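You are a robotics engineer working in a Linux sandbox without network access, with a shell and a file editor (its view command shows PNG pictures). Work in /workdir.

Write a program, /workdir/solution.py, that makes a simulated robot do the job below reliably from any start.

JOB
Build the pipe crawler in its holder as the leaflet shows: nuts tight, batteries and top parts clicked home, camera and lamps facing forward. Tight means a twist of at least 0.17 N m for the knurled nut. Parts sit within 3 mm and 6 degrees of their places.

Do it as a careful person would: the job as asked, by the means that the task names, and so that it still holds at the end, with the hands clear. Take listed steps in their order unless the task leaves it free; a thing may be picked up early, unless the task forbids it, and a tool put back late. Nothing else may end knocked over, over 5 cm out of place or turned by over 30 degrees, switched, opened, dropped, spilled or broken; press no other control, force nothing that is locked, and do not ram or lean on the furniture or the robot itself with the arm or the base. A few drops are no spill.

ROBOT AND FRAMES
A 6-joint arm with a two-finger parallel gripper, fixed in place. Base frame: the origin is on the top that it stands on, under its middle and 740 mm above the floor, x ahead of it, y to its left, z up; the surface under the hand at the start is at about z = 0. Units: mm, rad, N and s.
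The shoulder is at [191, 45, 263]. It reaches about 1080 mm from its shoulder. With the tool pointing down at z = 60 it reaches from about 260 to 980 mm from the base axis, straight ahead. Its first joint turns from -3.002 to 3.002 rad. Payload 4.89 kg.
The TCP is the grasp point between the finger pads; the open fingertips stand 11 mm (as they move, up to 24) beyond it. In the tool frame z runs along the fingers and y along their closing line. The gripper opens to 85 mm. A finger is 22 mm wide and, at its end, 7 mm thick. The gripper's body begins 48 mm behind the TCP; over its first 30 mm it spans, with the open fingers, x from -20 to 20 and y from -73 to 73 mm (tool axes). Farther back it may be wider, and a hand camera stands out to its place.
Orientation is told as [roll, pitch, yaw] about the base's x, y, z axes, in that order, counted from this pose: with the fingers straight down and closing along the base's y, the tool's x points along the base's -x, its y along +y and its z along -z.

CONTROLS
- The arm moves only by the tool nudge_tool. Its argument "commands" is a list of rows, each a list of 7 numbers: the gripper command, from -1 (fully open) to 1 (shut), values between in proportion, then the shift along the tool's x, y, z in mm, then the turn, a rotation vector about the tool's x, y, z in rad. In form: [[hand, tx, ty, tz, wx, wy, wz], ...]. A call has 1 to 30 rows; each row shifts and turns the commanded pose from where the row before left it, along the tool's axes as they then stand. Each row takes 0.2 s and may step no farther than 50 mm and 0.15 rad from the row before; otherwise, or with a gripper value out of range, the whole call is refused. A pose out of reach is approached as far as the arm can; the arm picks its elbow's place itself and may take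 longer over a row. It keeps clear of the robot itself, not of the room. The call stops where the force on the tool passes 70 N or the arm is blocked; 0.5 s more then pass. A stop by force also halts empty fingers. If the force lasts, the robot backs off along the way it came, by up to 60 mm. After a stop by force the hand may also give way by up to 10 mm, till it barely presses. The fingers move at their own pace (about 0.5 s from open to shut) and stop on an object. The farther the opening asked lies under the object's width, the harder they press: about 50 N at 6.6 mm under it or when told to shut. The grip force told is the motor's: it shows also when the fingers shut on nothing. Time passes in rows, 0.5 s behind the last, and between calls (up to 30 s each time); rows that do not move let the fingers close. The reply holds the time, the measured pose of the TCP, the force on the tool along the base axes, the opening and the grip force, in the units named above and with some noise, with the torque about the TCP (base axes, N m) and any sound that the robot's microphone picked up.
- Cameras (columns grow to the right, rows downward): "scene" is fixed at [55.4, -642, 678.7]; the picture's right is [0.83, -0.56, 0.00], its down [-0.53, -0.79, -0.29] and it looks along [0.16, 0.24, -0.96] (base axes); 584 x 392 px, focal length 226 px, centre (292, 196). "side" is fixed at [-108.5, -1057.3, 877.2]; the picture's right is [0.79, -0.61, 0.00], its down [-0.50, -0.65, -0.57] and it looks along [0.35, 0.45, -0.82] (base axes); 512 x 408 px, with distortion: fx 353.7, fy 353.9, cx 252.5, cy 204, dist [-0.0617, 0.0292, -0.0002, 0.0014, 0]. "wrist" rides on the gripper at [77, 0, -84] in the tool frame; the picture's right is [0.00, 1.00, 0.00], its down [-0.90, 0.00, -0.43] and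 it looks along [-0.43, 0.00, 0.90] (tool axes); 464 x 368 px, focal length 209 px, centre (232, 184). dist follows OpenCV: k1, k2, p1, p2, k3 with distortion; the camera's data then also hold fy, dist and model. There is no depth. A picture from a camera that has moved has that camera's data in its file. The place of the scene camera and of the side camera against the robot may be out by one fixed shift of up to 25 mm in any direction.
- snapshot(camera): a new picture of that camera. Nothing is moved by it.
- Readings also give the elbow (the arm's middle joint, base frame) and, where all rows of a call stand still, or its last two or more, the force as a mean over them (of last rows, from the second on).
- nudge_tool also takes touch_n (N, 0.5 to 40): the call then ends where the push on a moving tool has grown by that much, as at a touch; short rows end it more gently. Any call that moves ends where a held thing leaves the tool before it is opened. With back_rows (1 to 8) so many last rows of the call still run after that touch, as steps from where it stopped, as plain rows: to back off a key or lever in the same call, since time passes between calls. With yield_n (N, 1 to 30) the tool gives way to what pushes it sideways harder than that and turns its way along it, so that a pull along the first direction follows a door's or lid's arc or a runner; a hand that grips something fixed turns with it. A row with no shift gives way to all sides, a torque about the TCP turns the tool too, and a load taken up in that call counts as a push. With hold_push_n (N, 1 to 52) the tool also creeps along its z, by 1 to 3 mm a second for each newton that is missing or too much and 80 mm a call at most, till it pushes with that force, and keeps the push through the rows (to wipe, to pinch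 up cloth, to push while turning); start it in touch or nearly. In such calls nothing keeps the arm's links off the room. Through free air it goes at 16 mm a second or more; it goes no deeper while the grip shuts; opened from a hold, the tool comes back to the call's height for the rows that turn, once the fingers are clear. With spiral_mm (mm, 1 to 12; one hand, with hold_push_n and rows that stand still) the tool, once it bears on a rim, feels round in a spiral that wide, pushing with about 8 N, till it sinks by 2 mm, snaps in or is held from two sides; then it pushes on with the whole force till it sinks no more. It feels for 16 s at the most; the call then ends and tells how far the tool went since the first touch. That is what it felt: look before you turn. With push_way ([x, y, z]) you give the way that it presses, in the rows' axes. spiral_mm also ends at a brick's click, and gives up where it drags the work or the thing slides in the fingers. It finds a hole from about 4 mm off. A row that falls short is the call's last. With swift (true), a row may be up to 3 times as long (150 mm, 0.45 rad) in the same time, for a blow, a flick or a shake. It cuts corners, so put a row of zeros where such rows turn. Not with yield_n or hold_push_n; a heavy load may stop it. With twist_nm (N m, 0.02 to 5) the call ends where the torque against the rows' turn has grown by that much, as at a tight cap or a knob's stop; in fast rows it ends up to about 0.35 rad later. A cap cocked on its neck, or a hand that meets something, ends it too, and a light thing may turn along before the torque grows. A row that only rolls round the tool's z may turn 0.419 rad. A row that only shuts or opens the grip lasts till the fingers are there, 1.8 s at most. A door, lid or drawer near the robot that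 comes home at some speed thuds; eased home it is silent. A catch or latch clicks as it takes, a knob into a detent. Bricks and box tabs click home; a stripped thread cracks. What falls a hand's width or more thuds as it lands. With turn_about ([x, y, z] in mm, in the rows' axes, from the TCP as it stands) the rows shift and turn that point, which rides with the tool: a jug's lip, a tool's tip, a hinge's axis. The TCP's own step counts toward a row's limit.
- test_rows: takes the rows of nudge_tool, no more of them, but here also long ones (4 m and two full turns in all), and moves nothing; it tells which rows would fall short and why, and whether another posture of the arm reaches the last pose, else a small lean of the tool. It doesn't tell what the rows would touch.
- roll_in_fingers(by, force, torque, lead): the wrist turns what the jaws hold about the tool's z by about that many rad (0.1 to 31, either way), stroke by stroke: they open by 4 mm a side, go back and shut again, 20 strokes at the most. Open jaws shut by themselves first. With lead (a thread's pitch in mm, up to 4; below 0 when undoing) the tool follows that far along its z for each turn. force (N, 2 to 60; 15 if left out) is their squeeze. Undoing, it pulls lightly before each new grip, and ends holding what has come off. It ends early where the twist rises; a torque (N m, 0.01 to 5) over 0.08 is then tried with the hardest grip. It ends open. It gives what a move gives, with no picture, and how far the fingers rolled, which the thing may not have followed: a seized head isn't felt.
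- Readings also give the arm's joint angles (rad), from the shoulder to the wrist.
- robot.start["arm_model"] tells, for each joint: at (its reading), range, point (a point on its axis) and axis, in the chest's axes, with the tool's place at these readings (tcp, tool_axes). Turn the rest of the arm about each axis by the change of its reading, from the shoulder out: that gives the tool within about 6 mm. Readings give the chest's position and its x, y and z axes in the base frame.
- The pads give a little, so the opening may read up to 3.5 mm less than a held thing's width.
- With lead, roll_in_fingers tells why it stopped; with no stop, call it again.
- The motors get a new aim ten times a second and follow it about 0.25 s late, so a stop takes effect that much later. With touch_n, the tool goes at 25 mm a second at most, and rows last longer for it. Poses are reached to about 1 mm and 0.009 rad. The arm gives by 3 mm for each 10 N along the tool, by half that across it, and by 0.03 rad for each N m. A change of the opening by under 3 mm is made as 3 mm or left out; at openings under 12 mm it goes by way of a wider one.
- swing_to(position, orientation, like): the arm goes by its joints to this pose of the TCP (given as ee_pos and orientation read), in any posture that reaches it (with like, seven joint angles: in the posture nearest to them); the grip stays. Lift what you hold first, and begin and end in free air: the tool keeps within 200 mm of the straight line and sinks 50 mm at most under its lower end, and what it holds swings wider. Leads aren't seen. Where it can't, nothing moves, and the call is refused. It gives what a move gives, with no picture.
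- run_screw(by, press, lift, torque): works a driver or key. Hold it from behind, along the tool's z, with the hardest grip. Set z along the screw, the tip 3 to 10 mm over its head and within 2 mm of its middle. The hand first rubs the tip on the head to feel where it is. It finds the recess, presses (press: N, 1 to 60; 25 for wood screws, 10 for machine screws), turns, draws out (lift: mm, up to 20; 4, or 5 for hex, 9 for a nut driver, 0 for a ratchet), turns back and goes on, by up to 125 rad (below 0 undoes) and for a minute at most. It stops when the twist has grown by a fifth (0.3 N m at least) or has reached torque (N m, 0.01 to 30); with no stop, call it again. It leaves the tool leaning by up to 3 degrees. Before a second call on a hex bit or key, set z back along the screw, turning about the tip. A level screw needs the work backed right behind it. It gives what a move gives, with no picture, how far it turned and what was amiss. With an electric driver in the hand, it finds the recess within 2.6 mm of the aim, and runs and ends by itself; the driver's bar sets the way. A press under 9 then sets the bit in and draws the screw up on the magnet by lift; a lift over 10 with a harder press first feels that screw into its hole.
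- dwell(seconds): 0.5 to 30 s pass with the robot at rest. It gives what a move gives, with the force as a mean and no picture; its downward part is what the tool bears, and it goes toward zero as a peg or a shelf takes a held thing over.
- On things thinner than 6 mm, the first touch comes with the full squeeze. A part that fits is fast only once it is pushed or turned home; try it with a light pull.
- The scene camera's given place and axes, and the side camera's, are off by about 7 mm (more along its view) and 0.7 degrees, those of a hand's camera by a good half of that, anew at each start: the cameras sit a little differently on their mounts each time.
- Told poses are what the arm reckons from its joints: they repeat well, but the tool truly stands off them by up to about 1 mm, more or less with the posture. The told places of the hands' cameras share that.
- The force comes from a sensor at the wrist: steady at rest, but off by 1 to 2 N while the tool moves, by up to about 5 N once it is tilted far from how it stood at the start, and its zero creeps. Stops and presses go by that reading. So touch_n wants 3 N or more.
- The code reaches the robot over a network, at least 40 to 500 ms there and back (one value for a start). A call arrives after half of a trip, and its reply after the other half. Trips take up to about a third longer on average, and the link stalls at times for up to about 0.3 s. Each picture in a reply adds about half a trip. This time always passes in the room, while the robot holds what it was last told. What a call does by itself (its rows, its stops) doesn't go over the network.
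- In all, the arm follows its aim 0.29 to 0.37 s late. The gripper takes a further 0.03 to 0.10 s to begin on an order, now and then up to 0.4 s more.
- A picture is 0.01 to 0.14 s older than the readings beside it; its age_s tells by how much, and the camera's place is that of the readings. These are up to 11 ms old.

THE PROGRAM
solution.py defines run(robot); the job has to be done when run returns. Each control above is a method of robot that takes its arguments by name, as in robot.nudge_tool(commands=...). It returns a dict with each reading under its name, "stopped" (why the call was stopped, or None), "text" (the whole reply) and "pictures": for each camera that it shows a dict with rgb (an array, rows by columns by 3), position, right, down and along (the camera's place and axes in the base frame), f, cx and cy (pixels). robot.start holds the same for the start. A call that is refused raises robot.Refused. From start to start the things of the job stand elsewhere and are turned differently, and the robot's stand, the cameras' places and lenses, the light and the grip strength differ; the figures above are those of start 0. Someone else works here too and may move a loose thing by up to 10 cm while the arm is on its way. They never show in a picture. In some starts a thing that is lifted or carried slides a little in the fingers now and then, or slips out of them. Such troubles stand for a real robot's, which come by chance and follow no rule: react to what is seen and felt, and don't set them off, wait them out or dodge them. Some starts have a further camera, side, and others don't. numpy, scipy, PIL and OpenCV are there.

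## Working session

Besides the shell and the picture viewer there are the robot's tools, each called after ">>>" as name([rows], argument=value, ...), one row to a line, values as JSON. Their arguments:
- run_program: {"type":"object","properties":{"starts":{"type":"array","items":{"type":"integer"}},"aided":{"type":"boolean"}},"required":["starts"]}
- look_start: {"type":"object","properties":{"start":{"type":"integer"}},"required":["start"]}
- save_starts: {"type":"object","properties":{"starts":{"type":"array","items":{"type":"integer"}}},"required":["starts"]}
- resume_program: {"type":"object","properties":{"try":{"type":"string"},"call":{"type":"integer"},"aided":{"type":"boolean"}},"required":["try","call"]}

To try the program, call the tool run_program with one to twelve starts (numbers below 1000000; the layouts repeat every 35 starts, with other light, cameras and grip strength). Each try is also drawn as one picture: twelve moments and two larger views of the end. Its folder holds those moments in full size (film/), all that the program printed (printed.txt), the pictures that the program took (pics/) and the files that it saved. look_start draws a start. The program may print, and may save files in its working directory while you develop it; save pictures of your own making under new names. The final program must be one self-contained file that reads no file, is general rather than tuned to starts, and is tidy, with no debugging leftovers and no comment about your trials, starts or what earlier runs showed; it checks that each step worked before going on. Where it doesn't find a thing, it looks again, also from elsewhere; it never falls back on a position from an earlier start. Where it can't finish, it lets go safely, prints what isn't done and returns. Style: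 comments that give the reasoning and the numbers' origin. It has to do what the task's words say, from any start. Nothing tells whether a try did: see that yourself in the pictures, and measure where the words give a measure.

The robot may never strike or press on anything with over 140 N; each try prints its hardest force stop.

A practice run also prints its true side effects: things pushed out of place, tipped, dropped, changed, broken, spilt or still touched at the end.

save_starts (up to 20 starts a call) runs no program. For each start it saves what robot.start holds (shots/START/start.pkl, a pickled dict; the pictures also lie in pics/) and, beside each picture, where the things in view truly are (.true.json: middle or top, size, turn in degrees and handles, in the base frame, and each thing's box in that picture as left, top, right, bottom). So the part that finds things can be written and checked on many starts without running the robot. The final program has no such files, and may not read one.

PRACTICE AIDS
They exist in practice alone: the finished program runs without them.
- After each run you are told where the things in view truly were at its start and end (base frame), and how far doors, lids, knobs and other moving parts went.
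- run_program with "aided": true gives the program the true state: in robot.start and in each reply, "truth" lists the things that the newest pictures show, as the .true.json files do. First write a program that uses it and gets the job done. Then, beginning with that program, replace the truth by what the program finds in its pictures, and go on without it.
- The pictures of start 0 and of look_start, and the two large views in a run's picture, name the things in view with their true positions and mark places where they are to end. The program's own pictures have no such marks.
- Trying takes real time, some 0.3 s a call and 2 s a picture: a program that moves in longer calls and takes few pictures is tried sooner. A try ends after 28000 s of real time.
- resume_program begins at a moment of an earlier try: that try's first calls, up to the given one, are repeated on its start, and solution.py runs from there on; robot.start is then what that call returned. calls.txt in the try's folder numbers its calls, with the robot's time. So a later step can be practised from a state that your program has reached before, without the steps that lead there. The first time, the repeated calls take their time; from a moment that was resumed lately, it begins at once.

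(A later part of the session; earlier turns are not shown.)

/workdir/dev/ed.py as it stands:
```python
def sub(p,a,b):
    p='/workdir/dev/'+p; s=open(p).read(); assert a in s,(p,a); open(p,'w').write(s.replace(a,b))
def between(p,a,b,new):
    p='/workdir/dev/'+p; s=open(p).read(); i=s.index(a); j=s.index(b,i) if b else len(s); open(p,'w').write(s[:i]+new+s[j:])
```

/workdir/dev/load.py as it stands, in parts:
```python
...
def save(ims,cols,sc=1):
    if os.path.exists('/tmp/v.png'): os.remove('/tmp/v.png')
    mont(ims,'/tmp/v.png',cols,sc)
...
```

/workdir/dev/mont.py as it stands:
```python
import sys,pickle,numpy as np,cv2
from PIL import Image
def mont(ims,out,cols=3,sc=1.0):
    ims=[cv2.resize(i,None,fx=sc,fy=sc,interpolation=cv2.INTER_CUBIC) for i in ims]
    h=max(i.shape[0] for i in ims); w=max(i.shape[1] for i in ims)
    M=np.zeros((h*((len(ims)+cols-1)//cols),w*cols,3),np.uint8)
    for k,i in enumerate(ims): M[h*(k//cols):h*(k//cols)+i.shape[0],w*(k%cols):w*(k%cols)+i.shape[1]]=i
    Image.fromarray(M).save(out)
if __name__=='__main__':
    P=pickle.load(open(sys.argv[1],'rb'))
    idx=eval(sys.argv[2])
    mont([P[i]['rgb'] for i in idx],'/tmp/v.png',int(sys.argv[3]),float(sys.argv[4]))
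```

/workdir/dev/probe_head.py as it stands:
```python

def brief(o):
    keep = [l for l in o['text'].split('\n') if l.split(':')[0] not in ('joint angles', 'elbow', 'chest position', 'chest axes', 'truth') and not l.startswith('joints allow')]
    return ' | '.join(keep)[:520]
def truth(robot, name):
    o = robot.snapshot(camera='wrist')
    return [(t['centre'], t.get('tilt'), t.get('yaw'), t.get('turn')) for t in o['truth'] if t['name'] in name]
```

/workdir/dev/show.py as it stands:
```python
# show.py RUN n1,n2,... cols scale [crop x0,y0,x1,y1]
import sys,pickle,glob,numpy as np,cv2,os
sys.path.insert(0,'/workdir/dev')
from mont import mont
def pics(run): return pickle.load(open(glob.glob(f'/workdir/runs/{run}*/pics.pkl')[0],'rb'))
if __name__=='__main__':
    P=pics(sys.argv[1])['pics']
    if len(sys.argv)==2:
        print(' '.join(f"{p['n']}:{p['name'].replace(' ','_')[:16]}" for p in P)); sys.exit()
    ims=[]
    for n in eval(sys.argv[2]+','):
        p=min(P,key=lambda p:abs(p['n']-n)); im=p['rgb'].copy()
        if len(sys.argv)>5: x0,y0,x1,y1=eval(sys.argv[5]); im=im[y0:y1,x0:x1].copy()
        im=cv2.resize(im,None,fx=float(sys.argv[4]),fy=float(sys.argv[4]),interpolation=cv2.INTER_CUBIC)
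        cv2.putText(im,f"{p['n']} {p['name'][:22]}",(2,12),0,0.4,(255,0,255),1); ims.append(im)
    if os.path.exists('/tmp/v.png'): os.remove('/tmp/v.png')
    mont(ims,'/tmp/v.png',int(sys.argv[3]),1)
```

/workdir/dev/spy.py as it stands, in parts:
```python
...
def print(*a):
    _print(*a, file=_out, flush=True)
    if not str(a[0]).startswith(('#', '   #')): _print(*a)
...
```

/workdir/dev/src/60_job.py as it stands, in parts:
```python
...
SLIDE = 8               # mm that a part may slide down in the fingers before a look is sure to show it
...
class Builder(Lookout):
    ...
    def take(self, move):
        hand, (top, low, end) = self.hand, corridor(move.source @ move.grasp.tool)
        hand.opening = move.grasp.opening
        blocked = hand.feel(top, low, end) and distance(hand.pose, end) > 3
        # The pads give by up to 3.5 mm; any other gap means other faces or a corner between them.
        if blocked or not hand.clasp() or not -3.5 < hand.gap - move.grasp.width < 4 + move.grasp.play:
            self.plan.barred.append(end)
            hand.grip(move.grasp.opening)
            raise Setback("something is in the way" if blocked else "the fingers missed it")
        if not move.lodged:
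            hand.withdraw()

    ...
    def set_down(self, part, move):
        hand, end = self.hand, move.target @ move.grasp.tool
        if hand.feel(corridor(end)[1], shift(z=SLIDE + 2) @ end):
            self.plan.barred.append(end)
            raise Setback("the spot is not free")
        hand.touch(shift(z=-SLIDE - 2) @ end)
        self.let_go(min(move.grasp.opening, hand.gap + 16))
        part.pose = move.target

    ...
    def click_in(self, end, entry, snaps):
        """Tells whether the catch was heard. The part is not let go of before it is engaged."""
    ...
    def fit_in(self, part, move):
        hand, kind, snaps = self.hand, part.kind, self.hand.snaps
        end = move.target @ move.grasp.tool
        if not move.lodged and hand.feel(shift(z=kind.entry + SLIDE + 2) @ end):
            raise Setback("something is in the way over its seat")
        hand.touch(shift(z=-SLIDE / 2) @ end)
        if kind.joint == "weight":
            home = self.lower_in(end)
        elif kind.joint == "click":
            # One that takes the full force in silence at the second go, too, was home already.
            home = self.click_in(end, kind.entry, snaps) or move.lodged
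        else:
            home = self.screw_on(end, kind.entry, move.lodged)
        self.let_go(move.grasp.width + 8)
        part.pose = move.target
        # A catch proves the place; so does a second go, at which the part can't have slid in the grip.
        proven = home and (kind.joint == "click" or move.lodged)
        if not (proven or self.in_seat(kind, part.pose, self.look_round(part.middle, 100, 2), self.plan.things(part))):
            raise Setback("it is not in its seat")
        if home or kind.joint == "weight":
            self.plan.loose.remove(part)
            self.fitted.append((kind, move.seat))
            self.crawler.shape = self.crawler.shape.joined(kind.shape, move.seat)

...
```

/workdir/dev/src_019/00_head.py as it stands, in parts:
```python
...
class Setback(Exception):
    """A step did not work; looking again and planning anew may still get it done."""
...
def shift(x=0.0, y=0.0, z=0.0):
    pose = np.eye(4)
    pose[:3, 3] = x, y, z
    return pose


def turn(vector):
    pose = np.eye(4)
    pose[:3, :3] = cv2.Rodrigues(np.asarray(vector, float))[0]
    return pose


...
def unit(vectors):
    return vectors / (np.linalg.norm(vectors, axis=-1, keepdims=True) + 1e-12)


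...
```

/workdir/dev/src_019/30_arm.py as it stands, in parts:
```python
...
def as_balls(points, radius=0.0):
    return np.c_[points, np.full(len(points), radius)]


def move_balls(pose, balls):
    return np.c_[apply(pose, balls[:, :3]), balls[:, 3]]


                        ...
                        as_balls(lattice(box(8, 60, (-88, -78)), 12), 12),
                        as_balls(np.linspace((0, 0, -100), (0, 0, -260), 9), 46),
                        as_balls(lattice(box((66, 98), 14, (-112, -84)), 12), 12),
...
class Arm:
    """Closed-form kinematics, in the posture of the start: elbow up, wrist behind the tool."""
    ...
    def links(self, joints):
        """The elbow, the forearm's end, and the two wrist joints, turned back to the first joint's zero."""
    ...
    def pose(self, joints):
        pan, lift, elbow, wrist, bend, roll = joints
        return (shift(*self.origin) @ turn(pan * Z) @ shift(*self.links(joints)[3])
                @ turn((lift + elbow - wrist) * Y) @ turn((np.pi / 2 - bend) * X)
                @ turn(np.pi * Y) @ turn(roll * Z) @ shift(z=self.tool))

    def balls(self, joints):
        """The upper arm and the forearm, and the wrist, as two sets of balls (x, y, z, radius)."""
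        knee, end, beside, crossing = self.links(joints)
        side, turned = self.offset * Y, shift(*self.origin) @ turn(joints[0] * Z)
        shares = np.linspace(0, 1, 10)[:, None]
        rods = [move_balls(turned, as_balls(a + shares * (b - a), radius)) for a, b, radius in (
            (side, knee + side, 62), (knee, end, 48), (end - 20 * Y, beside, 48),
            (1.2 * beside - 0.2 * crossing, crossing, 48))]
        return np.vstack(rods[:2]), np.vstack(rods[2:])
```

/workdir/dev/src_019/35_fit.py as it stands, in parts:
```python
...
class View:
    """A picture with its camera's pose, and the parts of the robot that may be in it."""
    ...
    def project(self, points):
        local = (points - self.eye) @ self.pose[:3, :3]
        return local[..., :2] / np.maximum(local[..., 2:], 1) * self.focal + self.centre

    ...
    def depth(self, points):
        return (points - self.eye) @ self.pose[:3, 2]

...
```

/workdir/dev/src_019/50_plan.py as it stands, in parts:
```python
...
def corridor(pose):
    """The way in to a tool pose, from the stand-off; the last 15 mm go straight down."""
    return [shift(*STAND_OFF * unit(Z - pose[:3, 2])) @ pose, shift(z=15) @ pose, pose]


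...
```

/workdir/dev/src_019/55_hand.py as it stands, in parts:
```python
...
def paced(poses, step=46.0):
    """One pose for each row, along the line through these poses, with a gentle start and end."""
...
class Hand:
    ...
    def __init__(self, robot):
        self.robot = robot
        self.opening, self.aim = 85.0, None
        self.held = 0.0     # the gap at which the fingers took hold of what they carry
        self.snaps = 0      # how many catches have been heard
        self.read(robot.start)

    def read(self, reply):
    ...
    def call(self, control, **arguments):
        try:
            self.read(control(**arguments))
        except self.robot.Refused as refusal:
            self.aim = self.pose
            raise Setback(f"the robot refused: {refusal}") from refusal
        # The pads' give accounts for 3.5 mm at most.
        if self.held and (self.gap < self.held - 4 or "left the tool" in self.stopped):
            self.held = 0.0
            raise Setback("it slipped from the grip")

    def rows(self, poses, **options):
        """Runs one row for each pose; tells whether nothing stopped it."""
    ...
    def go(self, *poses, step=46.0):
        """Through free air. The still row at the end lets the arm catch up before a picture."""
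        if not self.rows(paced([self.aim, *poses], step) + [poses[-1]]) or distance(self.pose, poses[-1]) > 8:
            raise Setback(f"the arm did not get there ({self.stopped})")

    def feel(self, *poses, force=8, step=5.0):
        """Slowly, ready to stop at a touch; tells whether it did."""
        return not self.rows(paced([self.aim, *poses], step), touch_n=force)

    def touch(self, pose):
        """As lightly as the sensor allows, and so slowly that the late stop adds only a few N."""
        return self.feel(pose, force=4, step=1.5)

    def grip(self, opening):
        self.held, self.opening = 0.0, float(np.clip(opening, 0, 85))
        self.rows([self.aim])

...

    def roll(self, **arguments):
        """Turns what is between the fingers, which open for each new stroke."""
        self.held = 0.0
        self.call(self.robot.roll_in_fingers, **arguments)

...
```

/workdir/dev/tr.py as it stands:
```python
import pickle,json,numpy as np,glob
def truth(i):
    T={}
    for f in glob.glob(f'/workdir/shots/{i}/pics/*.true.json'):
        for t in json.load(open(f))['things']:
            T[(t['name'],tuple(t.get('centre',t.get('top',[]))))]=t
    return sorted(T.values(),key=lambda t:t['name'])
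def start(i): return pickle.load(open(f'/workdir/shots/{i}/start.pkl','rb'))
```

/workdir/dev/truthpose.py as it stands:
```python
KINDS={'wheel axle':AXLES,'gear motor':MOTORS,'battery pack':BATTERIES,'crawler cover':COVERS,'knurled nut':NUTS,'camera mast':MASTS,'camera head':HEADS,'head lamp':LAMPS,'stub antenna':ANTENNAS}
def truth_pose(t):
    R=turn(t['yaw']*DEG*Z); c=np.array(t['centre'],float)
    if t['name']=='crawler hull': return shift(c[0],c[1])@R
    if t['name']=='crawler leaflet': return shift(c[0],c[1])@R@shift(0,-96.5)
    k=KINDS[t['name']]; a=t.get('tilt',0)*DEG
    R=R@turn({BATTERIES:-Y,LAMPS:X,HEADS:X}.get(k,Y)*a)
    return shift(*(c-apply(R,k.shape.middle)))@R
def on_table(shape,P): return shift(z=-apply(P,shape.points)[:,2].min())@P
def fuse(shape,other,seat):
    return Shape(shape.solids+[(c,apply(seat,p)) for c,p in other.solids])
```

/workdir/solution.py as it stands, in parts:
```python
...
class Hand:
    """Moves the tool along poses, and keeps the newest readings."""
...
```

>>> resume_program(try="020_start318", call=139, aided=true)

```text
start 318: the program ran to its end; ended at 388 s after 7 calls; force stops 1, the hardest at 70 N; side effects: pc hull is still touched; pc pack0 is still touched; picture: runs/022_start318/film.png
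truly, at the start (base frame, mm): wheel axle middle [617.0, -94.0, 33.0], turned -112.0 degrees; wheel axle middle [350.0, 40.0, 33.0], turned -144.0 degrees; gear motor middle [488.0, 129.0, 19.0], turned 90.0 degrees; crawler cover middle [716.0, -397.0, 18.0], turned -140.0 degrees; battery pack middle [257.0, -57.0, 12.0], turned -25.0 degrees; knurled nut middle [418.0, -125.0, 8.0], turned 115.0 degrees; battery pack middle [353.0, 153.0, 12.0], turned 3.0 degrees; knurled nut middle [524.0, -567.0, 8.0], turned 5.0 degrees; camera mast middle [385.0, -238.0, 12.0], turned -25.0 degrees; camera head middle [796.0, -484.0, 16.0], turned 89.0 degrees; head lamp middle [889.0, -188.0, 10.0], turned -79.0 degrees; head lamp middle [504.0, -313.0, 10.0], turned 57.0 degrees; stub antenna middle [475.0, -264.0, 8.0], turned 15.0 degrees; crawler hull middle [559.0, -177.0, 52.0], turned -45.0 degrees
truly, at the end (base frame, mm): wheel axle middle [503.0, -120.0, 43.0], turned -45.0 degrees; wheel axle middle [613.0, -233.0, 39.0], turned 135.0 degrees; gear motor middle [558.0, -177.0, 48.0], turned 135.0 degrees; crawler cover middle [716.0, -397.0, 18.0], turned -140.0 degrees; battery pack middle [532.0, -151.0, 51.0], turned -45.0 degrees; knurled nut middle [418.0, -125.0, 8.0], turned 115.0 degrees; battery pack middle [353.0, 153.0, 12.0], turned 3.0 degrees; knurled nut middle [524.0, -567.0, 8.0], turned 5.0 degrees; camera mast middle [385.0, -238.0, 12.0], turned -25.0 degrees; camera head middle [796.0, -484.0, 16.0], turned 89.0 degrees; head lamp middle [889.0, -188.0, 10.0], turned -79.0 degrees; head lamp middle [504.0, -313.0, 10.0], turned 57.0 degrees; stub antenna middle [475.0, -264.0, 8.0], turned 15.0 degrees; crawler hull middle [558.0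, -177.0, 55.0], turned -45.0 degrees; crawler leaflet middle [633.0, 186.0, 133.0], turned -45.0 degrees
start t: 381.5 | ee_pos: [531.0, -150.2, 66.7] | orientation: [0.0, 0.0, -0.784] | contact_force: [1.1, 0.3, 0.4] | mean force: [0.23, -0.22, 12.15] | moment: [-0.03, 0.21, 0.0] | finger_gap: 36.0 | finger_force: 58.1 | the tool went since the first touch: [-1.3, -0.4, -0.2] | heard: snap | stops so far: 1, the hardest at 70 N | stopped in row 5: it sank and bears again, or is held from two sides; the commanded pose is now the measured one
[([532.0, -151.0, 47.0], 3, -45.0, None), ([353.0, 153.0, 12.0], 90, 3.0, None), ([558.0, -176.0, 52.0], 0, -45.0, None)]
t: 384.0 | ee_pos: [531.0, -150.2, 66.7] | orientation: [0.0, 0.0, -0.784] | contact_force: [1.6, 0.0, -0.7] | mean force: [1.49, 0.19, -0.56] | moment: [-0.05, 0.05, 0.02] | finger_gap: 36.0 | finger_force: 58.6 | stops so far: 1, the hardest at 70 N
[([532.0, -151.0, 47.0], 3, -45.0, None), ([353.0, 153.0, 12.0], 90, 3.0, None), ([558.0, -176.0, 52.0], 0, -45.0, None)]
t: 385.7 | ee_pos: [531.1, -150.5, 68.6] | orientation: [0.0, 0.003, -0.784] | contact_force: [1.7, -0.9, -2.5] | mean force: [1.8, -0.86, -2.54] | moment: [0.01, 0.14, 0.0] | finger_gap: 36.0 | finger_force: 58.5 | stops so far: 1, the hardest at 70 N
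[([532.0, -151.0, 49.0], 3, -45.0, None), ([353.0, 153.0, 12.0], 90, 3.0, None), ([558.0, -177.0, 53.0], 1, -45.0, None)]
t: 387.4 | ee_pos: [531.5, -150.5, 70.8] | orientation: [0.0, 0.003, -0.784] | contact_force: [1.7, -0.4, -2.8] | mean force: [1.67, -0.65, -2.72] | moment: [0.01, 0.19, -0.05] | finger_gap: 36.0 | finger_force: 58.2 | stops so far: 1, the hardest at 70 N
[([532.0, -151.0, 51.0], 3, -45.0, None), ([353.0, 153.0, 12.0], 90, 3.0, None), ([558.0, -177.0, 55.0], 2, -45.0, None)]
```

```bash
cd /workdir/runs; grep -h "hold_p: 5[02]" 01[3-8]*/log.txt | sed 's/#[0-9]*//; s/d=\[[^]]*\]//; s/F=\[[^]]*\]//; s/gap=[0-9.]*//; s/went: \[[^]]*\]//; s/stops so far[^|]*|//' | tr -s ' ' | sort | uniq -c | sort -rn | cut -c1-200; echo; grep "hold_p: 5[02]" 01[3-8]*/log.txt | grep -v snap | cut -c1-200; echo; grep -h "heard" 01[3-9]*/log.txt | grep -o "heard: [^|]*" | sort | uniq -c; grep -h "snap" 01[3-8]*/log.txt | grep -v "hold_p: 5" | cut -c1-200
```

```text
    243  nudg {hold_p: 50, spiral: 3} | heard: snap | stopped in row 5: SANK
      5  nudg {hold_p: 50, spiral: 3} | heard: snap | hardest press of base, trunk or arm so far: 80 N | stopped in row 5: SANK
      4  nudg {hold_p: 50, spiral: 3} | heard: snap | hardest press of base, trunk or arm so far: 81 N | stopped in row 5: SANK
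      2  nudg {hold_p: 52} heard: snap
      2  nudg {hold_p: 50, spiral: 6} 
      2  nudg {hold_p: 50, spiral: 3} 
      1  nudg {hold_p: 50, spiral: 6} | heard: snap | stopped in row 5: SANK
      1  nudg {hold_p: 50, spiral: 3} | stopped in row 5: SANK

016_start189/log.txt:   #366 nudg {hold_p: 50, spiral: 3} d=[1.9 1.1 0.8] F=[3.2, -5.6, 7.2] gap=23.9 went: [1.1, 0.8, 0.0]
016_start189/log.txt:   #368 nudg {hold_p: 50, spiral: 6} d=[4.7 1.2 0.8] F=[0.1, 1.2, 9.2] gap=23.9 went: [2.5, -0.1, -0.2]
016_start190/log.txt:   #345 nudg {hold_p: 50, spiral: 3} d=[-0.3 -0.4 -3.4] F=[-0.1, -0.3, 2.5] gap=22.1 went: [-0.7, 0.1, -3.0] | stopped in row 5: SANK
017_start200/log.txt:   #271 nudg {hold_p: 50, spiral: 3} d=[ 1.5 -0.6  2.5] F=[-1.6, 1.9, 9.5] gap=32.0 went: [-0.1, -0.7, -2.6]
017_start200/log.txt:   #273 nudg {hold_p: 50, spiral: 6} d=[ 0.7 -0.8  2.8] F=[4.0, 4.0, 8.2] gap=32.0 went: [-0.5, 0.1, -0.2]

      2 heard: snap
    253 heard: snap 
     76 heard: thud
     12 heard: thud 
      3 heard: thud, thud
```

```bash
cd /workdir/runs; grep -m1 "hardest press" 01*/log.txt | cut -c1-260; echo; grep -h "touch_: 4" 017*/log.txt | grep -o "F=\[[^]]*\]" | tr -d 'F=[],' | awk '{print $3}' | sort -n | awk '{a[NR]=$1} END {print a[int(NR*.02)],a[int(NR*.25)],a[int(NR*.5)],a[int(NR*.75)],a[int(NR*.98)]}'; grep -h "roll" 017_start20[0-3]/log.txt | grep -o "F=\[[^]]*\]" | tr '\n' ' '
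```

```text
014_start114/log.txt:   #284 nudg {touch_: 4} d=[-1.1  0.2 13.5] F=[-0.1, -0.7, -1.4] gap=45.0 the forearm leant on something, up to 82 N | hardest press of base, trunk or arm so far: 81 N | stops so far: 1 | stopped in row 11: the arm was blocked (forearm on 
017_start204/log.txt:   #290 nudg {touch_: 4} d=[-0.5 -0.1 11.1] F=[5.1, 0.7, 0.5] gap=27.9 the forearm leant on something, up to 81 N | hardest press of base, trunk or arm so far: 80 N | stops so far: 1 | stopped in row 12: the arm was blocked (forearm on som

-1.6 -0.1 0.3 0.8 1.6
F=[0.1, 0.2, -0.2] F=[0.0, 0.0, -0.5] F=[-0.2, -0.2, 0.0] F=[-0.1, 0.6, -0.3] F=[-0.1, 0.3, -0.2] F=[0.0, 0.2, -0.4] F=[0.6, 0.3, 0.4] F=[0.5, -0.1, -0.4] F=[1.1, 0.5, -0.4] F=[1.8, -0.2, -0.3] F=[1.2, 0.5, -0.2] F=[0.9, 0.5, -0.7] F=[0.6, 0.7, 0.1] F=[0.8, -0.5, -0.3] F=[-0.1, -0.2, 0.3] F=[0.5, 0.3, 0.1] F=[0.5, 0.2, 0.1] F=[0.6, 0.4, 0.6] F=[-0.4, -0.4, -0.2] F=[-0.5, -1.1, -0.2] F=[-0.5, -1.2, -0.9] F=[-0.6, -0.8, 0.2] F=[-0.6, -1.2, -0.7] F=[-0.6, -0.9, -0.9] 
```

```bash
cd /workdir/runs; for r in 017_start204 014_start114; do n=$(grep -n -m1 "hardest press" $r/log.txt | cut -d: -f1); sed -n "$((n-5)),$((n+4))p" $r/log.txt | cut -c1-420; echo; done
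```

```text
#276 t=1075 carry  err [-0.   0.5  0.1] 1deg tilt 101/101 z 95 
#282 t=1094 locate camera mast [0.74, 0.74] True err [ 0.7 -0.1 -0.4] 1deg tilt 101/101 z 12 
   #284 clasp gap 27.9 lean 35 force 60.7
#285 t=1104 take move  gap 27.9 of 27.6  r 746  
#288 t=1114 carry  err [-0.4  0.5 -0.1] 1deg tilt 0/1 z 95 
   #290 nudg {touch_: 4} d=[-0.5 -0.1 11.1] F=[5.1, 0.7, 0.5] gap=27.9 the forearm leant on something, up to 81 N | hardest press of base, trunk or arm so far: 80 N | stops so far: 1 | stopped in row 12: the arm was blocked (forearm on something outside)
#294 t=1132 locate camera mast [0.54, 0.52] True err [ 1.2 -0.2 -0.4] 1deg tilt 0/0 z 24 
   #296 clasp gap 18.0 lean 0 force 61.1
#297 t=1142 take seat  gap 18.0 of 17.2  r 727  
#299 t=1144 measure_crawler [-0.2 -0.   0.2] [-0.   0.  -0.4] 

   #264 nudg {hold_p: 50, spiral: 3} d=[ 0.5 -0.  -2.4] F=[0.5, 0.3, 1.8] gap=18.0 went: [0.0, 0.4, -6.5] | heard: snap | stopped in row 5: SANK
#268 t=1035 locate camera head [0.73, 0.73] True err [-0.3 -0.9  0.1] 1deg tilt 90/90 z 16 
#271 t=1045 take move  gap 45.0 of 44.8 lean 0 r 702  
#278 t=1061 locate camera head [0.78, 0.78] True err [-0.3 -0.5 -0. ] 0deg tilt 90/90 z 16 
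#281 t=1072 take move  gap 45.0 of 44.8 lean 49 r 742  
   #284 nudg {touch_: 4} d=[-1.1  0.2 13.5] F=[-0.1, -0.7, -1.4] gap=45.0 the forearm leant on something, up to 82 N | hardest press of base, trunk or arm so far: 81 N | stops so far: 1 | stopped in row 11: the arm was blocked (forearm on something outside)
#288 t=1092 locate camera head [0.79, 0.77] True err [-0.1  0.3 -0.2] 1deg tilt 0/0 z 20 
#291 t=1102 take seat  gap 31.9 of 32 lean 0 r 776  
#293 t=1105 measure_seat [0.1 0.9 0.1] [-0.   0.   0.1] 
   #295 nudg {touch_: 4} d=[0.2 0.6 6.7] F=[1.3, 0.3, 1.3] gap=31.9 hardest press of base, trunk or arm so far: 81 N | stops so far: 1 | stopped in row 9: TOUCH
```

```bash
cd /workdir/dev; cat > /tmp/p.py <<'EOF'
def run(robot):
    h = Hand(robot); h.opening = 0.0
    print('start', brief(robot.start), robot.start['joint angles'], robot.start['elbow'])
    for c in ('scene', 'side'):
        try: robot.snapshot(camera=c)
        except robot.Refused: pass
EOF
cat src/*.py probe_head.py /tmp/p.py > ../solution.py; sed -n 286,292p ../runs/017_start204/calls.txt; grep -n "find_surr" ../runs/017_start204/log.txt ../runs/014_start114/log.txt | cut -c1-260
```

```text
286 1111.5 s nudge_tool
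287 1114.1 s nudge_tool
288 1114.5 s snapshot
289 1119.4 s nudge_tool
290 1123.3 s nudge_tool
291 1124.9 s nudge_tool
292 1127.3 s nudge_tool
../runs/017_start204/log.txt:2:#9 t=20 find_surroundings [0.25, 0.69, 0.67] [array([-189.,  200.]), array([-189.,  200.]), array([564., 315.])] 
../runs/014_start114/log.txt:2:#9 t=16 find_surroundings [0.24, 0.72, 0.57] [array([-233.,  185.]), array([-233.,  185.]), array([548., 324.])] 
```

>>> resume_program(try="017_start204", call=290)

```text
start 204: the program ran to its end; ended at 1124 s after 2 calls; force stops 0; side effects: pc mast is still touched; picture: runs/023_start204/film.png
truly, at the start (base frame, mm): wheel axle middle [351.0, 60.0, 33.0], turned 66.0 degrees; wheel axle middle [311.0, -264.0, 33.0], turned 175.0 degrees; gear motor middle [503.0, -91.0, 19.0], turned -160.0 degrees; crawler cover middle [799.0, -205.0, 18.0], turned -106.0 degrees; battery pack middle [494.0, -361.0, 12.0], turned -96.0 degrees; knurled nut middle [639.0, -382.0, 8.0], turned -146.0 degrees; battery pack middle [598.0, -125.0, 12.0], turned -105.0 degrees; knurled nut middle [658.0, -438.0, 8.0], turned -173.0 degrees; camera mast middle [649.0, -708.0, 12.0], turned -129.0 degrees; camera head middle [765.0, -527.0, 16.0], turned 56.0 degrees; head lamp middle [813.0, -392.0, 10.0], turned 104.0 degrees; head lamp middle [840.0, -627.0, 10.0], turned 66.0 degrees; stub antenna middle [885.0, -414.0, 8.0], turned 109.0 degrees; crawler hull middle [559.0, -247.0, 52.0], turned -45.0 degrees
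truly, at the end (base frame, mm): wheel axle middle [615.0, -303.0, 38.0], turned -46.0 degrees; wheel axle middle [502.0, -190.0, 38.0], turned 135.0 degrees; crawler cover middle [559.0, -248.0, 61.0], turned -45.0 degrees; knurled nut middle [516.0, -205.0, 78.0], turned 177.0 degrees; knurled nut middle [600.0, -290.0, 78.0], turned 172.0 degrees; camera mast middle [576.0, -510.0, 36.0], turned -180.0 degrees; camera head middle [765.0, -527.0, 16.0], turned 56.0 degrees; head lamp middle [813.0, -392.0, 10.0], turned 104.0 degrees; head lamp middle [840.0, -627.0, 10.0], turned 66.0 degrees; stub antenna middle [885.0, -414.0, 8.0], turned 109.0 degrees; crawler hull middle [558.0, -247.0, 52.0], turned -45.0 degrees
start t: 1123.3 | ee_pos: [559.9, -509.8, 33.3] | orientation: [0.002, 1.152, -3.142] | contact_force: [5.1, 0.7, 0.5] | moment: [-0.14, 0.56, -0.05] | finger_gap: 27.9 | finger_force: 60.6 | the forearm leant on something, up to 81 N | hardest press of base, trunk or arm so far: 80 N | stops so far: 1 | stopped in row 12: the arm was blocked (forearm on something outside); the commanded pose is now the measured one [-1.304, 1.093, 0.0, 1.787, 3.419, 0.494, 2.168] [167.0, -362.2, 459.2]
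```

```bash
cd /workdir/dev; ls ../runs/023_start204/pics ../runs/023_start204/film | head -30; ./py <<'EOF'
from load import *
s=pickle.load(open('/workdir/shots/29/start.pkl','rb')); A=Arm(s)
q=np.array([-1.304,1.093,1.787,3.419,0.494,2.168]); print(A.pose(q)[:3,3], A.origin)
L,W=A.balls(q); print(L[10:].round()); print(W.round())
EOF
```

```text
../runs/023_start204/film:
00_0s.png
01_25s.png
02_67s.png
03_128s.png
04_176s.png
05_259s.png
06_332s.png
07_458s.png
08_574s.png
09_744s.png
10_1119s.png
11_1124s.png

../runs/023_start204/pics:
340_scene.json
340_scene.png
341_side.json
341_side.png
[ 559.11 -510.1    32.51] [ 59.9  -0.1 263. ]
[[ 159. -364.  458.   48.]
 [ 162. -375.  416.   48.]
 [ 165. -386.  374.   48.]
 [ 168. -397.  332.   48.]
 [ 171. -408.  290.   48.]
 [ 174. -419.  248.   48.]
 [ 177. -429.  206.   48.]
 [ 180. -440.  164.   48.]
 [ 183. -451.  122.   48.]
 [ 186. -462.   80.   48.]]
[[ 167. -467.   80.   48.]
 [ 183. -463.   80.   48.]
 [ 200. -458.   80.   48.]
 [ 216. -454.   80.   48.]
 [ 233. -449.   80.   48.]
 [ 249. -445.   80.   48.]
 [ 266. -440.   80.   48.]
 [ 282. -436.   80.   48.]
 [ 299. -431.   80.   48.]
 [ 315. -427.   80.   48.]
 [ 311. -410.   69.   48.]
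 [ 314. -421.   76.   48.]
 [ 317. -432.   83.   48.]
 [ 320. -443.   90.   48.]
 [ 323. -454.   97.   48.]
 [ 326. -465.  104.   48.]
 [ 329. -476.  110.   48.]
 [ 332. -487.  117.   48.]
 [ 335. -498.  124.   48.]
 [ 338. -509.  131.   48.]]
```

View /workdir/runs/023_start204/film.png

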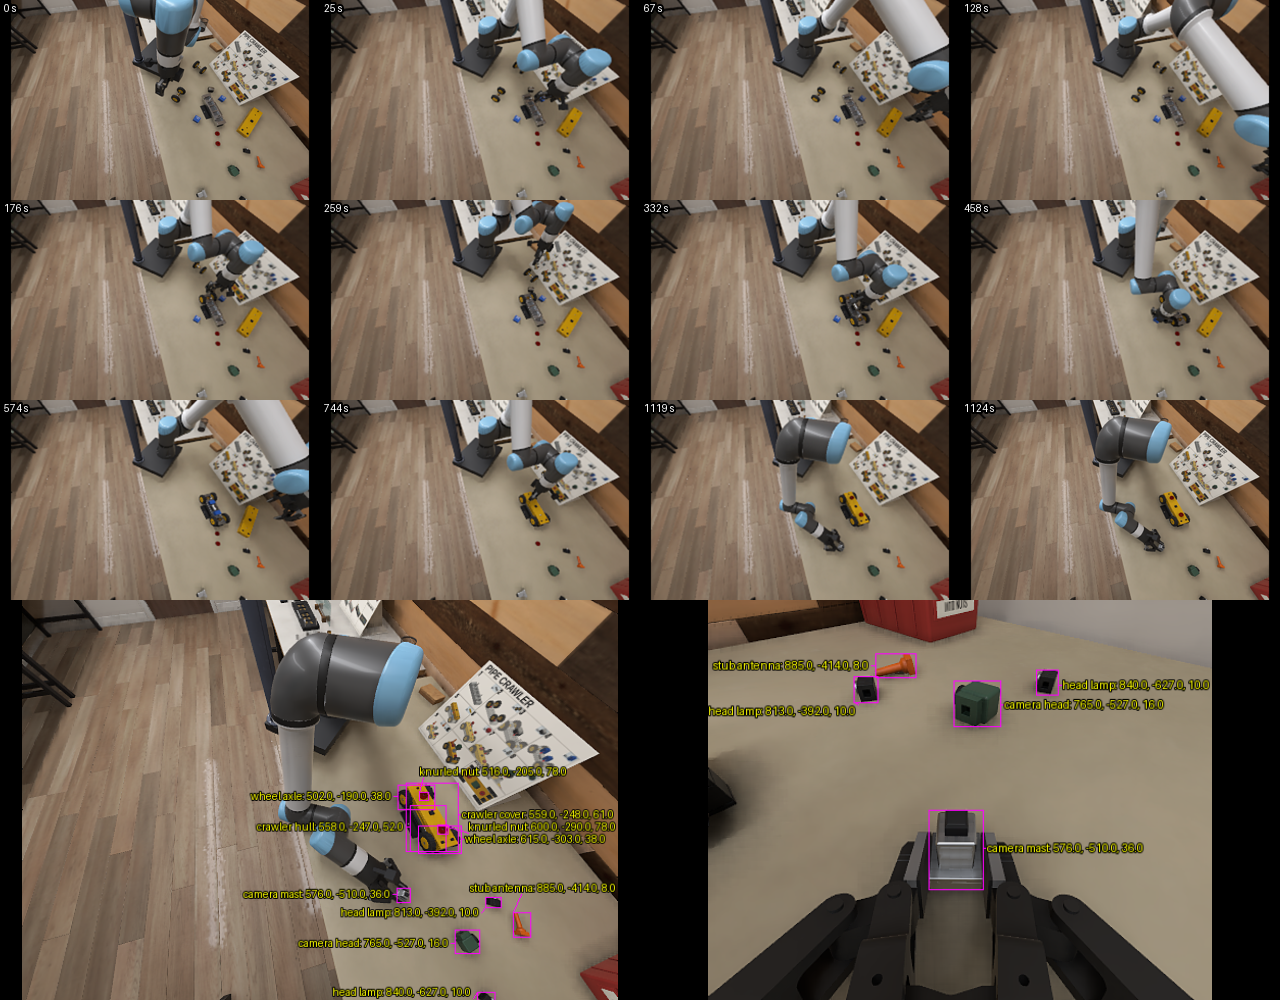

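```bash
cd /workdir/dev; ./py <<'EOF'
from load import *
import json
s=pickle.load(open('/workdir/shots/29/start.pkl','rb')); A=Arm(s)
q=np.array([-1.304,1.093,1.787,3.419,0.494,2.168]); L,W=A.balls(q); ims=[]
for n in ('340_scene','341_side'):
    im=cv2.imread(f'/workdir/runs/023_start204/pics/{n}.png')[...,::-1]; J=json.load(open(f'/workdir/runs/023_start204/pics/{n}.json')); J['rgb']=im; J.setdefault('f',J.get('fx')); v=View(J); print(n,J['position'],J['f'])
    sc=5; big=cv2.resize(im,None,fx=sc,fy=sc,interpolation=cv2.INTER_CUBIC); c=((v.project(L[-1,:3])+.5)*sc).astype(int)
    for b in [L[-1],W[0],W[9],W[10],W[-1]]:
        p=((v.project(b[:3])+.5)*sc).astype(int); cv2.circle(big,tuple(p),int(b[3]*v.focal/v.depth(b[:3])*sc),(255,0,255),1)
        cv2.circle(big,tuple(((v.project(b[:3]*(1,1,0))+.5)*sc).astype(int)),3,(0,255,0),-1)
    big=cv2.copyMakeBorder(big,350,350,350,350,0); ims.append(big[c[1]:c[1]+700,c[0]:c[0]+700])
save(ims,2)
EOF
```

```text
340_scene [392.4, -637.1, 680.8] 200.7
341_side [342.8, 418.7, 748.4] 401.2
```

View /tmp/v.png

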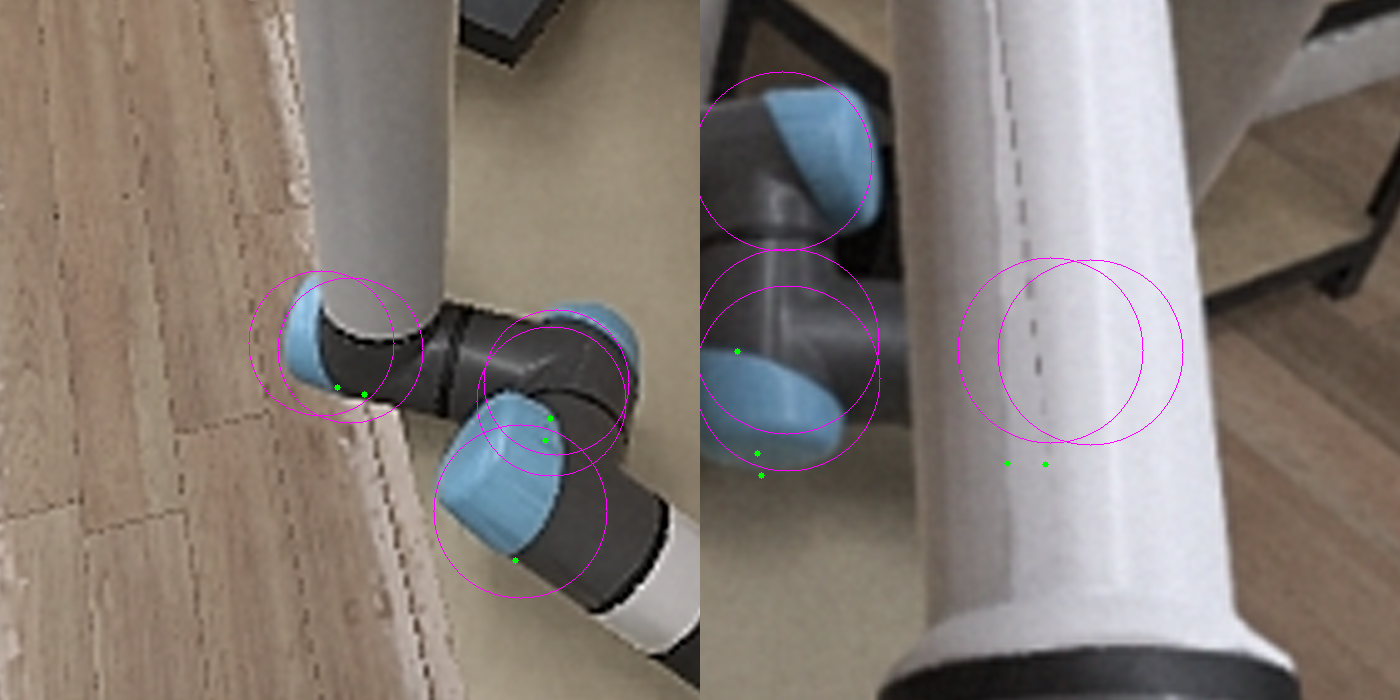

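>>> resume_program(try="014_start114", call=284)

```text
refused: try: one of 020_start320, 020_start322, 020_start316, 020_start317, 020_start324, 020_start321, 020_start315, 020_start323, 020_start319, 021_start318, 022_start318, 023_start204
```

```bash
cd /workdir/runs/014_start114; ls film; ls pics | tail -42 | grep json | tr '\n' ' '; grep -n "" calls.txt | sed -n 278,289p | cut -d: -f2 | tr '\n' ';'; grep -c snapshot calls.txt; awk '$4=="snapshot"{n++} $1==288{print n}' calls.txt; head -c 700 pics/$(ls pics | grep json | tail -1); grep -n "def landings" -A12 solution.py | head -30
```

```text
278 1061.4 s snapshot;279 1067.2 s nudge_tool;280 1069.2 s nudge_tool;281 1071.5 s nudge_tool;282 1075.8 s nudge_tool;283 1080.2 s nudge_tool;284 1083.9 s nudge_tool;285 1085.1 s nudge_tool;286 1087.3 s nudge_tool;287 1091.6 s nudge_tool;288 1091.9 s snapshot;289 1097.6 s nudge_tool;83
68
1049:    def landings(self, part, pose, grasp, up):
1050-        """Moves that leave the part, held by this grasp, on a free spot with this side up; best first."""
1051-        targets = [(0.3 * rank, spot @ turn(yaw * DEG * Z) @ part.kind.resting(up))
1052-                   for rank, spot in enumerate(self.spots(part, pose)) for yaw in range(0, 360, 30)]
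1053-        costs = [cost + self.effort(target @ grasp.tool) + 0.1 * angle_between(target, pose) for cost, target in targets]
1054-        for k in np.argsort(costs):
1055-            if costs[k] < np.inf and self.passable(part, targets[k][1], grasp, margin=10, load_margin=20):
1056-                yield Move(pose, grasp, targets[k][1])
1057-
1058-    def transfers(self, part, pose, new_up=None):
1059-        """Moves that leave the part on a free spot, as it lies or with new_up on top; best first."""
1060-        up = part.kind.settled(pose) if new_up is None else new_up
1061-        for grasp in itertools.islice(self.grasps(part, pose, new_up), 6):ls: cannot access 'film': No such file or directory
ls: cannot access 'pics': No such file or directory
ls: cannot access 'pics': No such file or directory
head: cannot open 'pics/' for reading: No such file or directory
```

```bash
cd /workdir/runs/014_start114; ls -la; sed -n 1,6p log.txt | cut -c1-300; grep -n "verdict" log.txt | cut -c1-100; ls -d ../*/pics.pkl | tr '\n' ' '; cat ../../dev/show.py | head -20
```

```text
total 1432
drwxr-xr-x  2 agent agent    4096 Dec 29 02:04 .
drwxr-xr-x 92 agent agent    4096 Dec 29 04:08 ..
-rw-r--r--  1 agent agent    8825 Jan  1  1970 calls.txt
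-rw-r--r--  1 agent agent 1329408 Jan  1  1970 film.png
-rw-r--r--  1 agent agent   11799 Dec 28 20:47 log.txt
-rw-r--r--  1 agent agent      36 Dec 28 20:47 printed.txt
-rw-r--r--  1 agent agent   97079 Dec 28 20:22 solution.py
#3 t=4 find_hull [0.66, 0.33, 0.13, 0.15, 0.0, 0.24, 0.72] [ 4.2 -2.2 -0. ] [ -0.2  -0.1 180. ] 
#9 t=16 find_surroundings [0.24, 0.72, 0.57] [array([-233.,  185.]), array([-233.,  185.]), array([548., 324.])] 
#18 t=37 calibrate [ 2.4  0.8 -6.1] [0.3 0.2 0.1] hull [-0.2 -0.2 -0. ] [ 0.1  0.2 -0.1] 
#32 t=58 name_parts 7 axle 0.70 axle 0.68 motor 0.64 pack 0.79 pack 0.00 (None) cover 0.81 nut 0.76 nut 0.69 mast 0.56 head 0.73 antenna 0.78 lamp 0.74 lamp 0.67 cpu 25
#47 t=114 name_parts 7 axle 0.00 axle 0.00 motor 0.00 pack 0.00 pack 0.62 cover 0.00 nut 0.00 nut 0.00 mast 0.00 head 0.00 antenna 0.00 lamp 0.00 lamp 0.00 
#49 t=121 locate wheel axle [0.69, 0.69] True err [-0.4 -0.6  0. ] 0deg tilt 0/0 z 33 
../003_start0/pics.pkl ../004_start0/pics.pkl ../005_start0/pics.pkl ../007_start0/pics.pkl ../008_start11/pics.pkl ../009_start11/pics.pkl ../010_start0/pics.pkl ../013_start101/pics.pkl ../013_start102/pics.pkl ../013_start103/pics.pkl ../013_start104/pics.pkl ../013_start105/pics.pkl ../013_start106/pics.pkl ../014_start108/pics.pkl ../014_start113/pics.pkl ../015_start141/pics.pkl ../015_start145/pics.pkl ../015_start147/pics.pkl ../015_start149/pics.pkl ../015_start150/pics.pkl ../015_start152/pics.pkl ../015_start162/pics.pkl ../015_start164/pics.pkl ../015_start172/pics.pkl ../015_start173/pics.pkl ../015_start174/pics.pkl ../016_start185/pics.pkl ../016_start187/pics.pkl ../016_start191/pics.pkl ../016_start194/pics.pkl ../018_start217/pics.pkl ../019_start220/pics.pkl ../019_start221/pics.pkl ../019_start222/pics.pkl ../019_start223/pics.pkl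 ../019_start224/pics.pkl ../019_start225/pics.pkl # show.py RUN n1,n2,... cols scale [crop x0,y0,x1,y1]
import sys,pickle,glob,numpy as np,cv2,os
sys.path.insert(0,'/workdir/dev')
from mont import mont
def pics(run): return pickle.load(open(glob.glob(f'/workdir/runs/{run}*/pics.pkl')[0],'rb'))
if __name__=='__main__':
    P=pics(sys.argv[1])['pics']
    if len(sys.argv)==2:
        print(' '.join(f"{p['n']}:{p['name'].replace(' ','_')[:16]}" for p in P)); sys.exit()
    ims=[]
    for n in eval(sys.argv[2]+','):
        p=min(P,key=lambda p:abs(p['n']-n)); im=p['rgb'].copy()
        if len(sys.argv)>5: x0,y0,x1,y1=eval(sys.argv[5]); im=im[y0:y1,x0:x1].copy()
        im=cv2.resize(im,None,fx=float(sys.argv[4]),fy=float(sys.argv[4]),interpolation=cv2.INTER_CUBIC)
        cv2.putText(im,f"{p['n']} {p['name'][:22]}",(2,12),0,0.4,(255,0,255),1); ims.append(im)
    if os.path.exists('/tmp/v.png'): os.remove('/tmp/v.png')
    mont(ims,'/tmp/v.png',int(sys.argv[3]),1)
```

```bash
cd /workdir/dev; ./py <<'EOF'
from ed import *
between('src/30_arm.py','''        """The upper arm and the forearm, and the wrist, as two sets''','''        return np.vstack(rods[:2]), np.vstack(rods[2:])''','''        """The upper arm and the forearm, and the wrist, as two sets of balls (x, y, z, radius).

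        The wrist's housings stand out past its axes by up to 80 mm, and no sensor feels for them.
        """
        knee, end, beside, crossing = self.links(joints)
        side, turned = self.offset * Y, shift(*self.origin) @ turn(joints[0] * Z)
        shares = np.linspace(0, 1, 10)[:, None]
        rods = [move_balls(turned, as_balls(a + shares * (b - a), radius)) for a, b, radius in (
            (side, knee + side, 62), (knee, end, 48), (end - 25 * Y, beside, 56),
            (end, end + 40 * unit(end - knee), 56), (beside + 60 * unit(beside - crossing), crossing, 56))]
''')
sub('src/30_arm.py','np.linspace((0, 0, -100), (0, 0, -260), 9), 46)','np.linspace((0, 0, -100), (0, 0, -290), 10), 46)')
sub('src/55_hand.py','''        # The pads' give accounts''','''        if "blocked" in self.stopped:
            raise Setback(self.stopped)
        # The pads' give accounts''')
sub('src/55_hand.py','''        self.snaps = 0      # how many catches have been heard
''','''        self.snaps = 0      # how many catches have been heard
        self.tare = 0.0     # what the force sensor read for z when the hand was last in free air
''')
sub('src/55_hand.py','''            raise Setback(f"the arm did not get there ({self.stopped})")
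''','''            raise Setback(f"the arm did not get there ({self.stopped})")
        self.tare = self.reply["contact_force"][2]
''')
sub('src/55_hand.py','''    def roll(self,''','''    def holds_fast(self):
        """A light pull. A part that is fast takes one end of the crawler along, which weighs 2.5 N or more."""
        start, raised = self.aim, shift(z=5) @ self.aim
        self.rows(paced([start, raised], 2) + [raised] * 3)
        pull = self.tare - self.reply["contact_force"][2]
        self.touch(start)
        return pull > 1.7

    def roll(self,''')
sub('src/60_job.py','''            # One that takes the full force in silence at the second go, too, was home already.
            home = self.click_in(end, kind.entry, snaps) or move.lodged
''','''            # One that takes the full force in silence at the second go, too, may have been home already.
            home = self.click_in(end, kind.entry, snaps) or (move.lodged and hand.holds_fast())
''')
sub('src/60_job.py','''        hand.opening = move.grasp.opening
        blocked =''','''        hand.opening = move.grasp.opening
        self.plan.barred.append(end)        # till it has worked out
        blocked =''')
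sub('src/60_job.py','''            self.plan.barred.append(end)
            hand.grip(move.grasp.opening)
            raise Setback("something is in the way" if blocked else "the fingers missed it")
''','''            hand.grip(move.grasp.opening)
            raise Setback("something is in the way" if blocked else "the fingers missed it")
        self.plan.barred.pop()
''')
sub('src/60_job.py','''        if hand.feel(corridor(end)[1], shift(z=SLIDE + 2) @ end):
            self.plan.barred.append(end)
            raise Setback("the spot is not free")
        hand.touch(shift(z=-SLIDE - 2) @ end)
''','''        self.plan.barred.append(end)        # till it has worked out
        if hand.feel(corridor(end)[1], shift(z=SLIDE + 2) @ end):
            raise Setback("the spot is not free")
        hand.touch(shift(z=-SLIDE - 2) @ end)
        self.plan.barred.pop()
''')
EOF
grep -h "stopped" ../runs/01[3-9]*/log.txt | grep -o "stopped[^|]*" | sed 's/in row [0-9]*//; s/[0-9]\+/N/g' | sort | uniq -c | sort -rn | cut -c1-200
./py <<'EOF'
from load import *
s=pickle.load(open('/workdir/shots/29/start.pkl','rb')); A=Arm(s)
q=np.array([-1.304,1.093,1.787,3.419,0.494,2.168]); L,W=A.balls(q); print([(w[:,2]-w[:,3]).min().round() for w in np.split(W,3)])
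EOF
(OMP_NUM_THREADS=1 timeout 560 python3 tplan.py "range(0,35,2)" 3 > /tmp/a.txt 2>&1 & OMP_NUM_THREADS=1 timeout 560 python3 tplan.py "range(1,35,2)" 3 > /tmp/b.txt 2>&1; wait); cat /tmp/a.txt /tmp/b.txt | grep -v "no hull" | cut -c1-150
```

```text
    518 stopped : TOUCH
    360 stopped : SANK
     80 stopped: the twist at the wrist rose to the torque asked for
     40 stopped : the held thing left the tool
     10 stopped: it has come off its thread and is still held
      3 stopped: the force on the tool passed its limit at N N (the readings are from after the stop) 
      2 stopped: the grip shut on nothing
      2 stopped : the arm was blocked (forearm on something outside)
      1 stopped: the jaws are shut, and hold nothing
[np.float64(24.0), np.float64(-15.0), np.float64(-7.0)]
0 11.5s 1213211123323 []
4 14.7s 1112221123332 []
6 10.8s 1212211223323 []
10 7.9s 1113211232333 ['daring head lamp']
12 9.5s 1213312132330 ['FAIL head lamp r=1053 x-az=102 n=0']
14 13.9s 1222211122232 ['aside battery pack True']
18 13.3s 1113312132323 ['aside knurled nut True']
20 9.2s 1112221123323 ['aside gear motor True']
22 8.1s 1112211132333 ['aside battery pack True']
26 12.6s 1112211132332 []
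28 5.8s 1212211123222 []
32 6.9s 1113211132323 []
34 8.6s 1213312122232 []
1 9.4s 1112311133332 ['aside battery pack True']
3 8.2s 1113211122223 ['aside wheel axle True']
11 8.6s 1113211132332 []
13 8.4s 1112211223332 ['aside antenna True']
15 8.3s 1213311122223 []
21 6.8s 1112311123332 []
23 10.9s 1112311132332 []
25 8.4s 1112212233323 []
27 7.2s 1112222232322 []
33 22.1s 1122311223222 []
```

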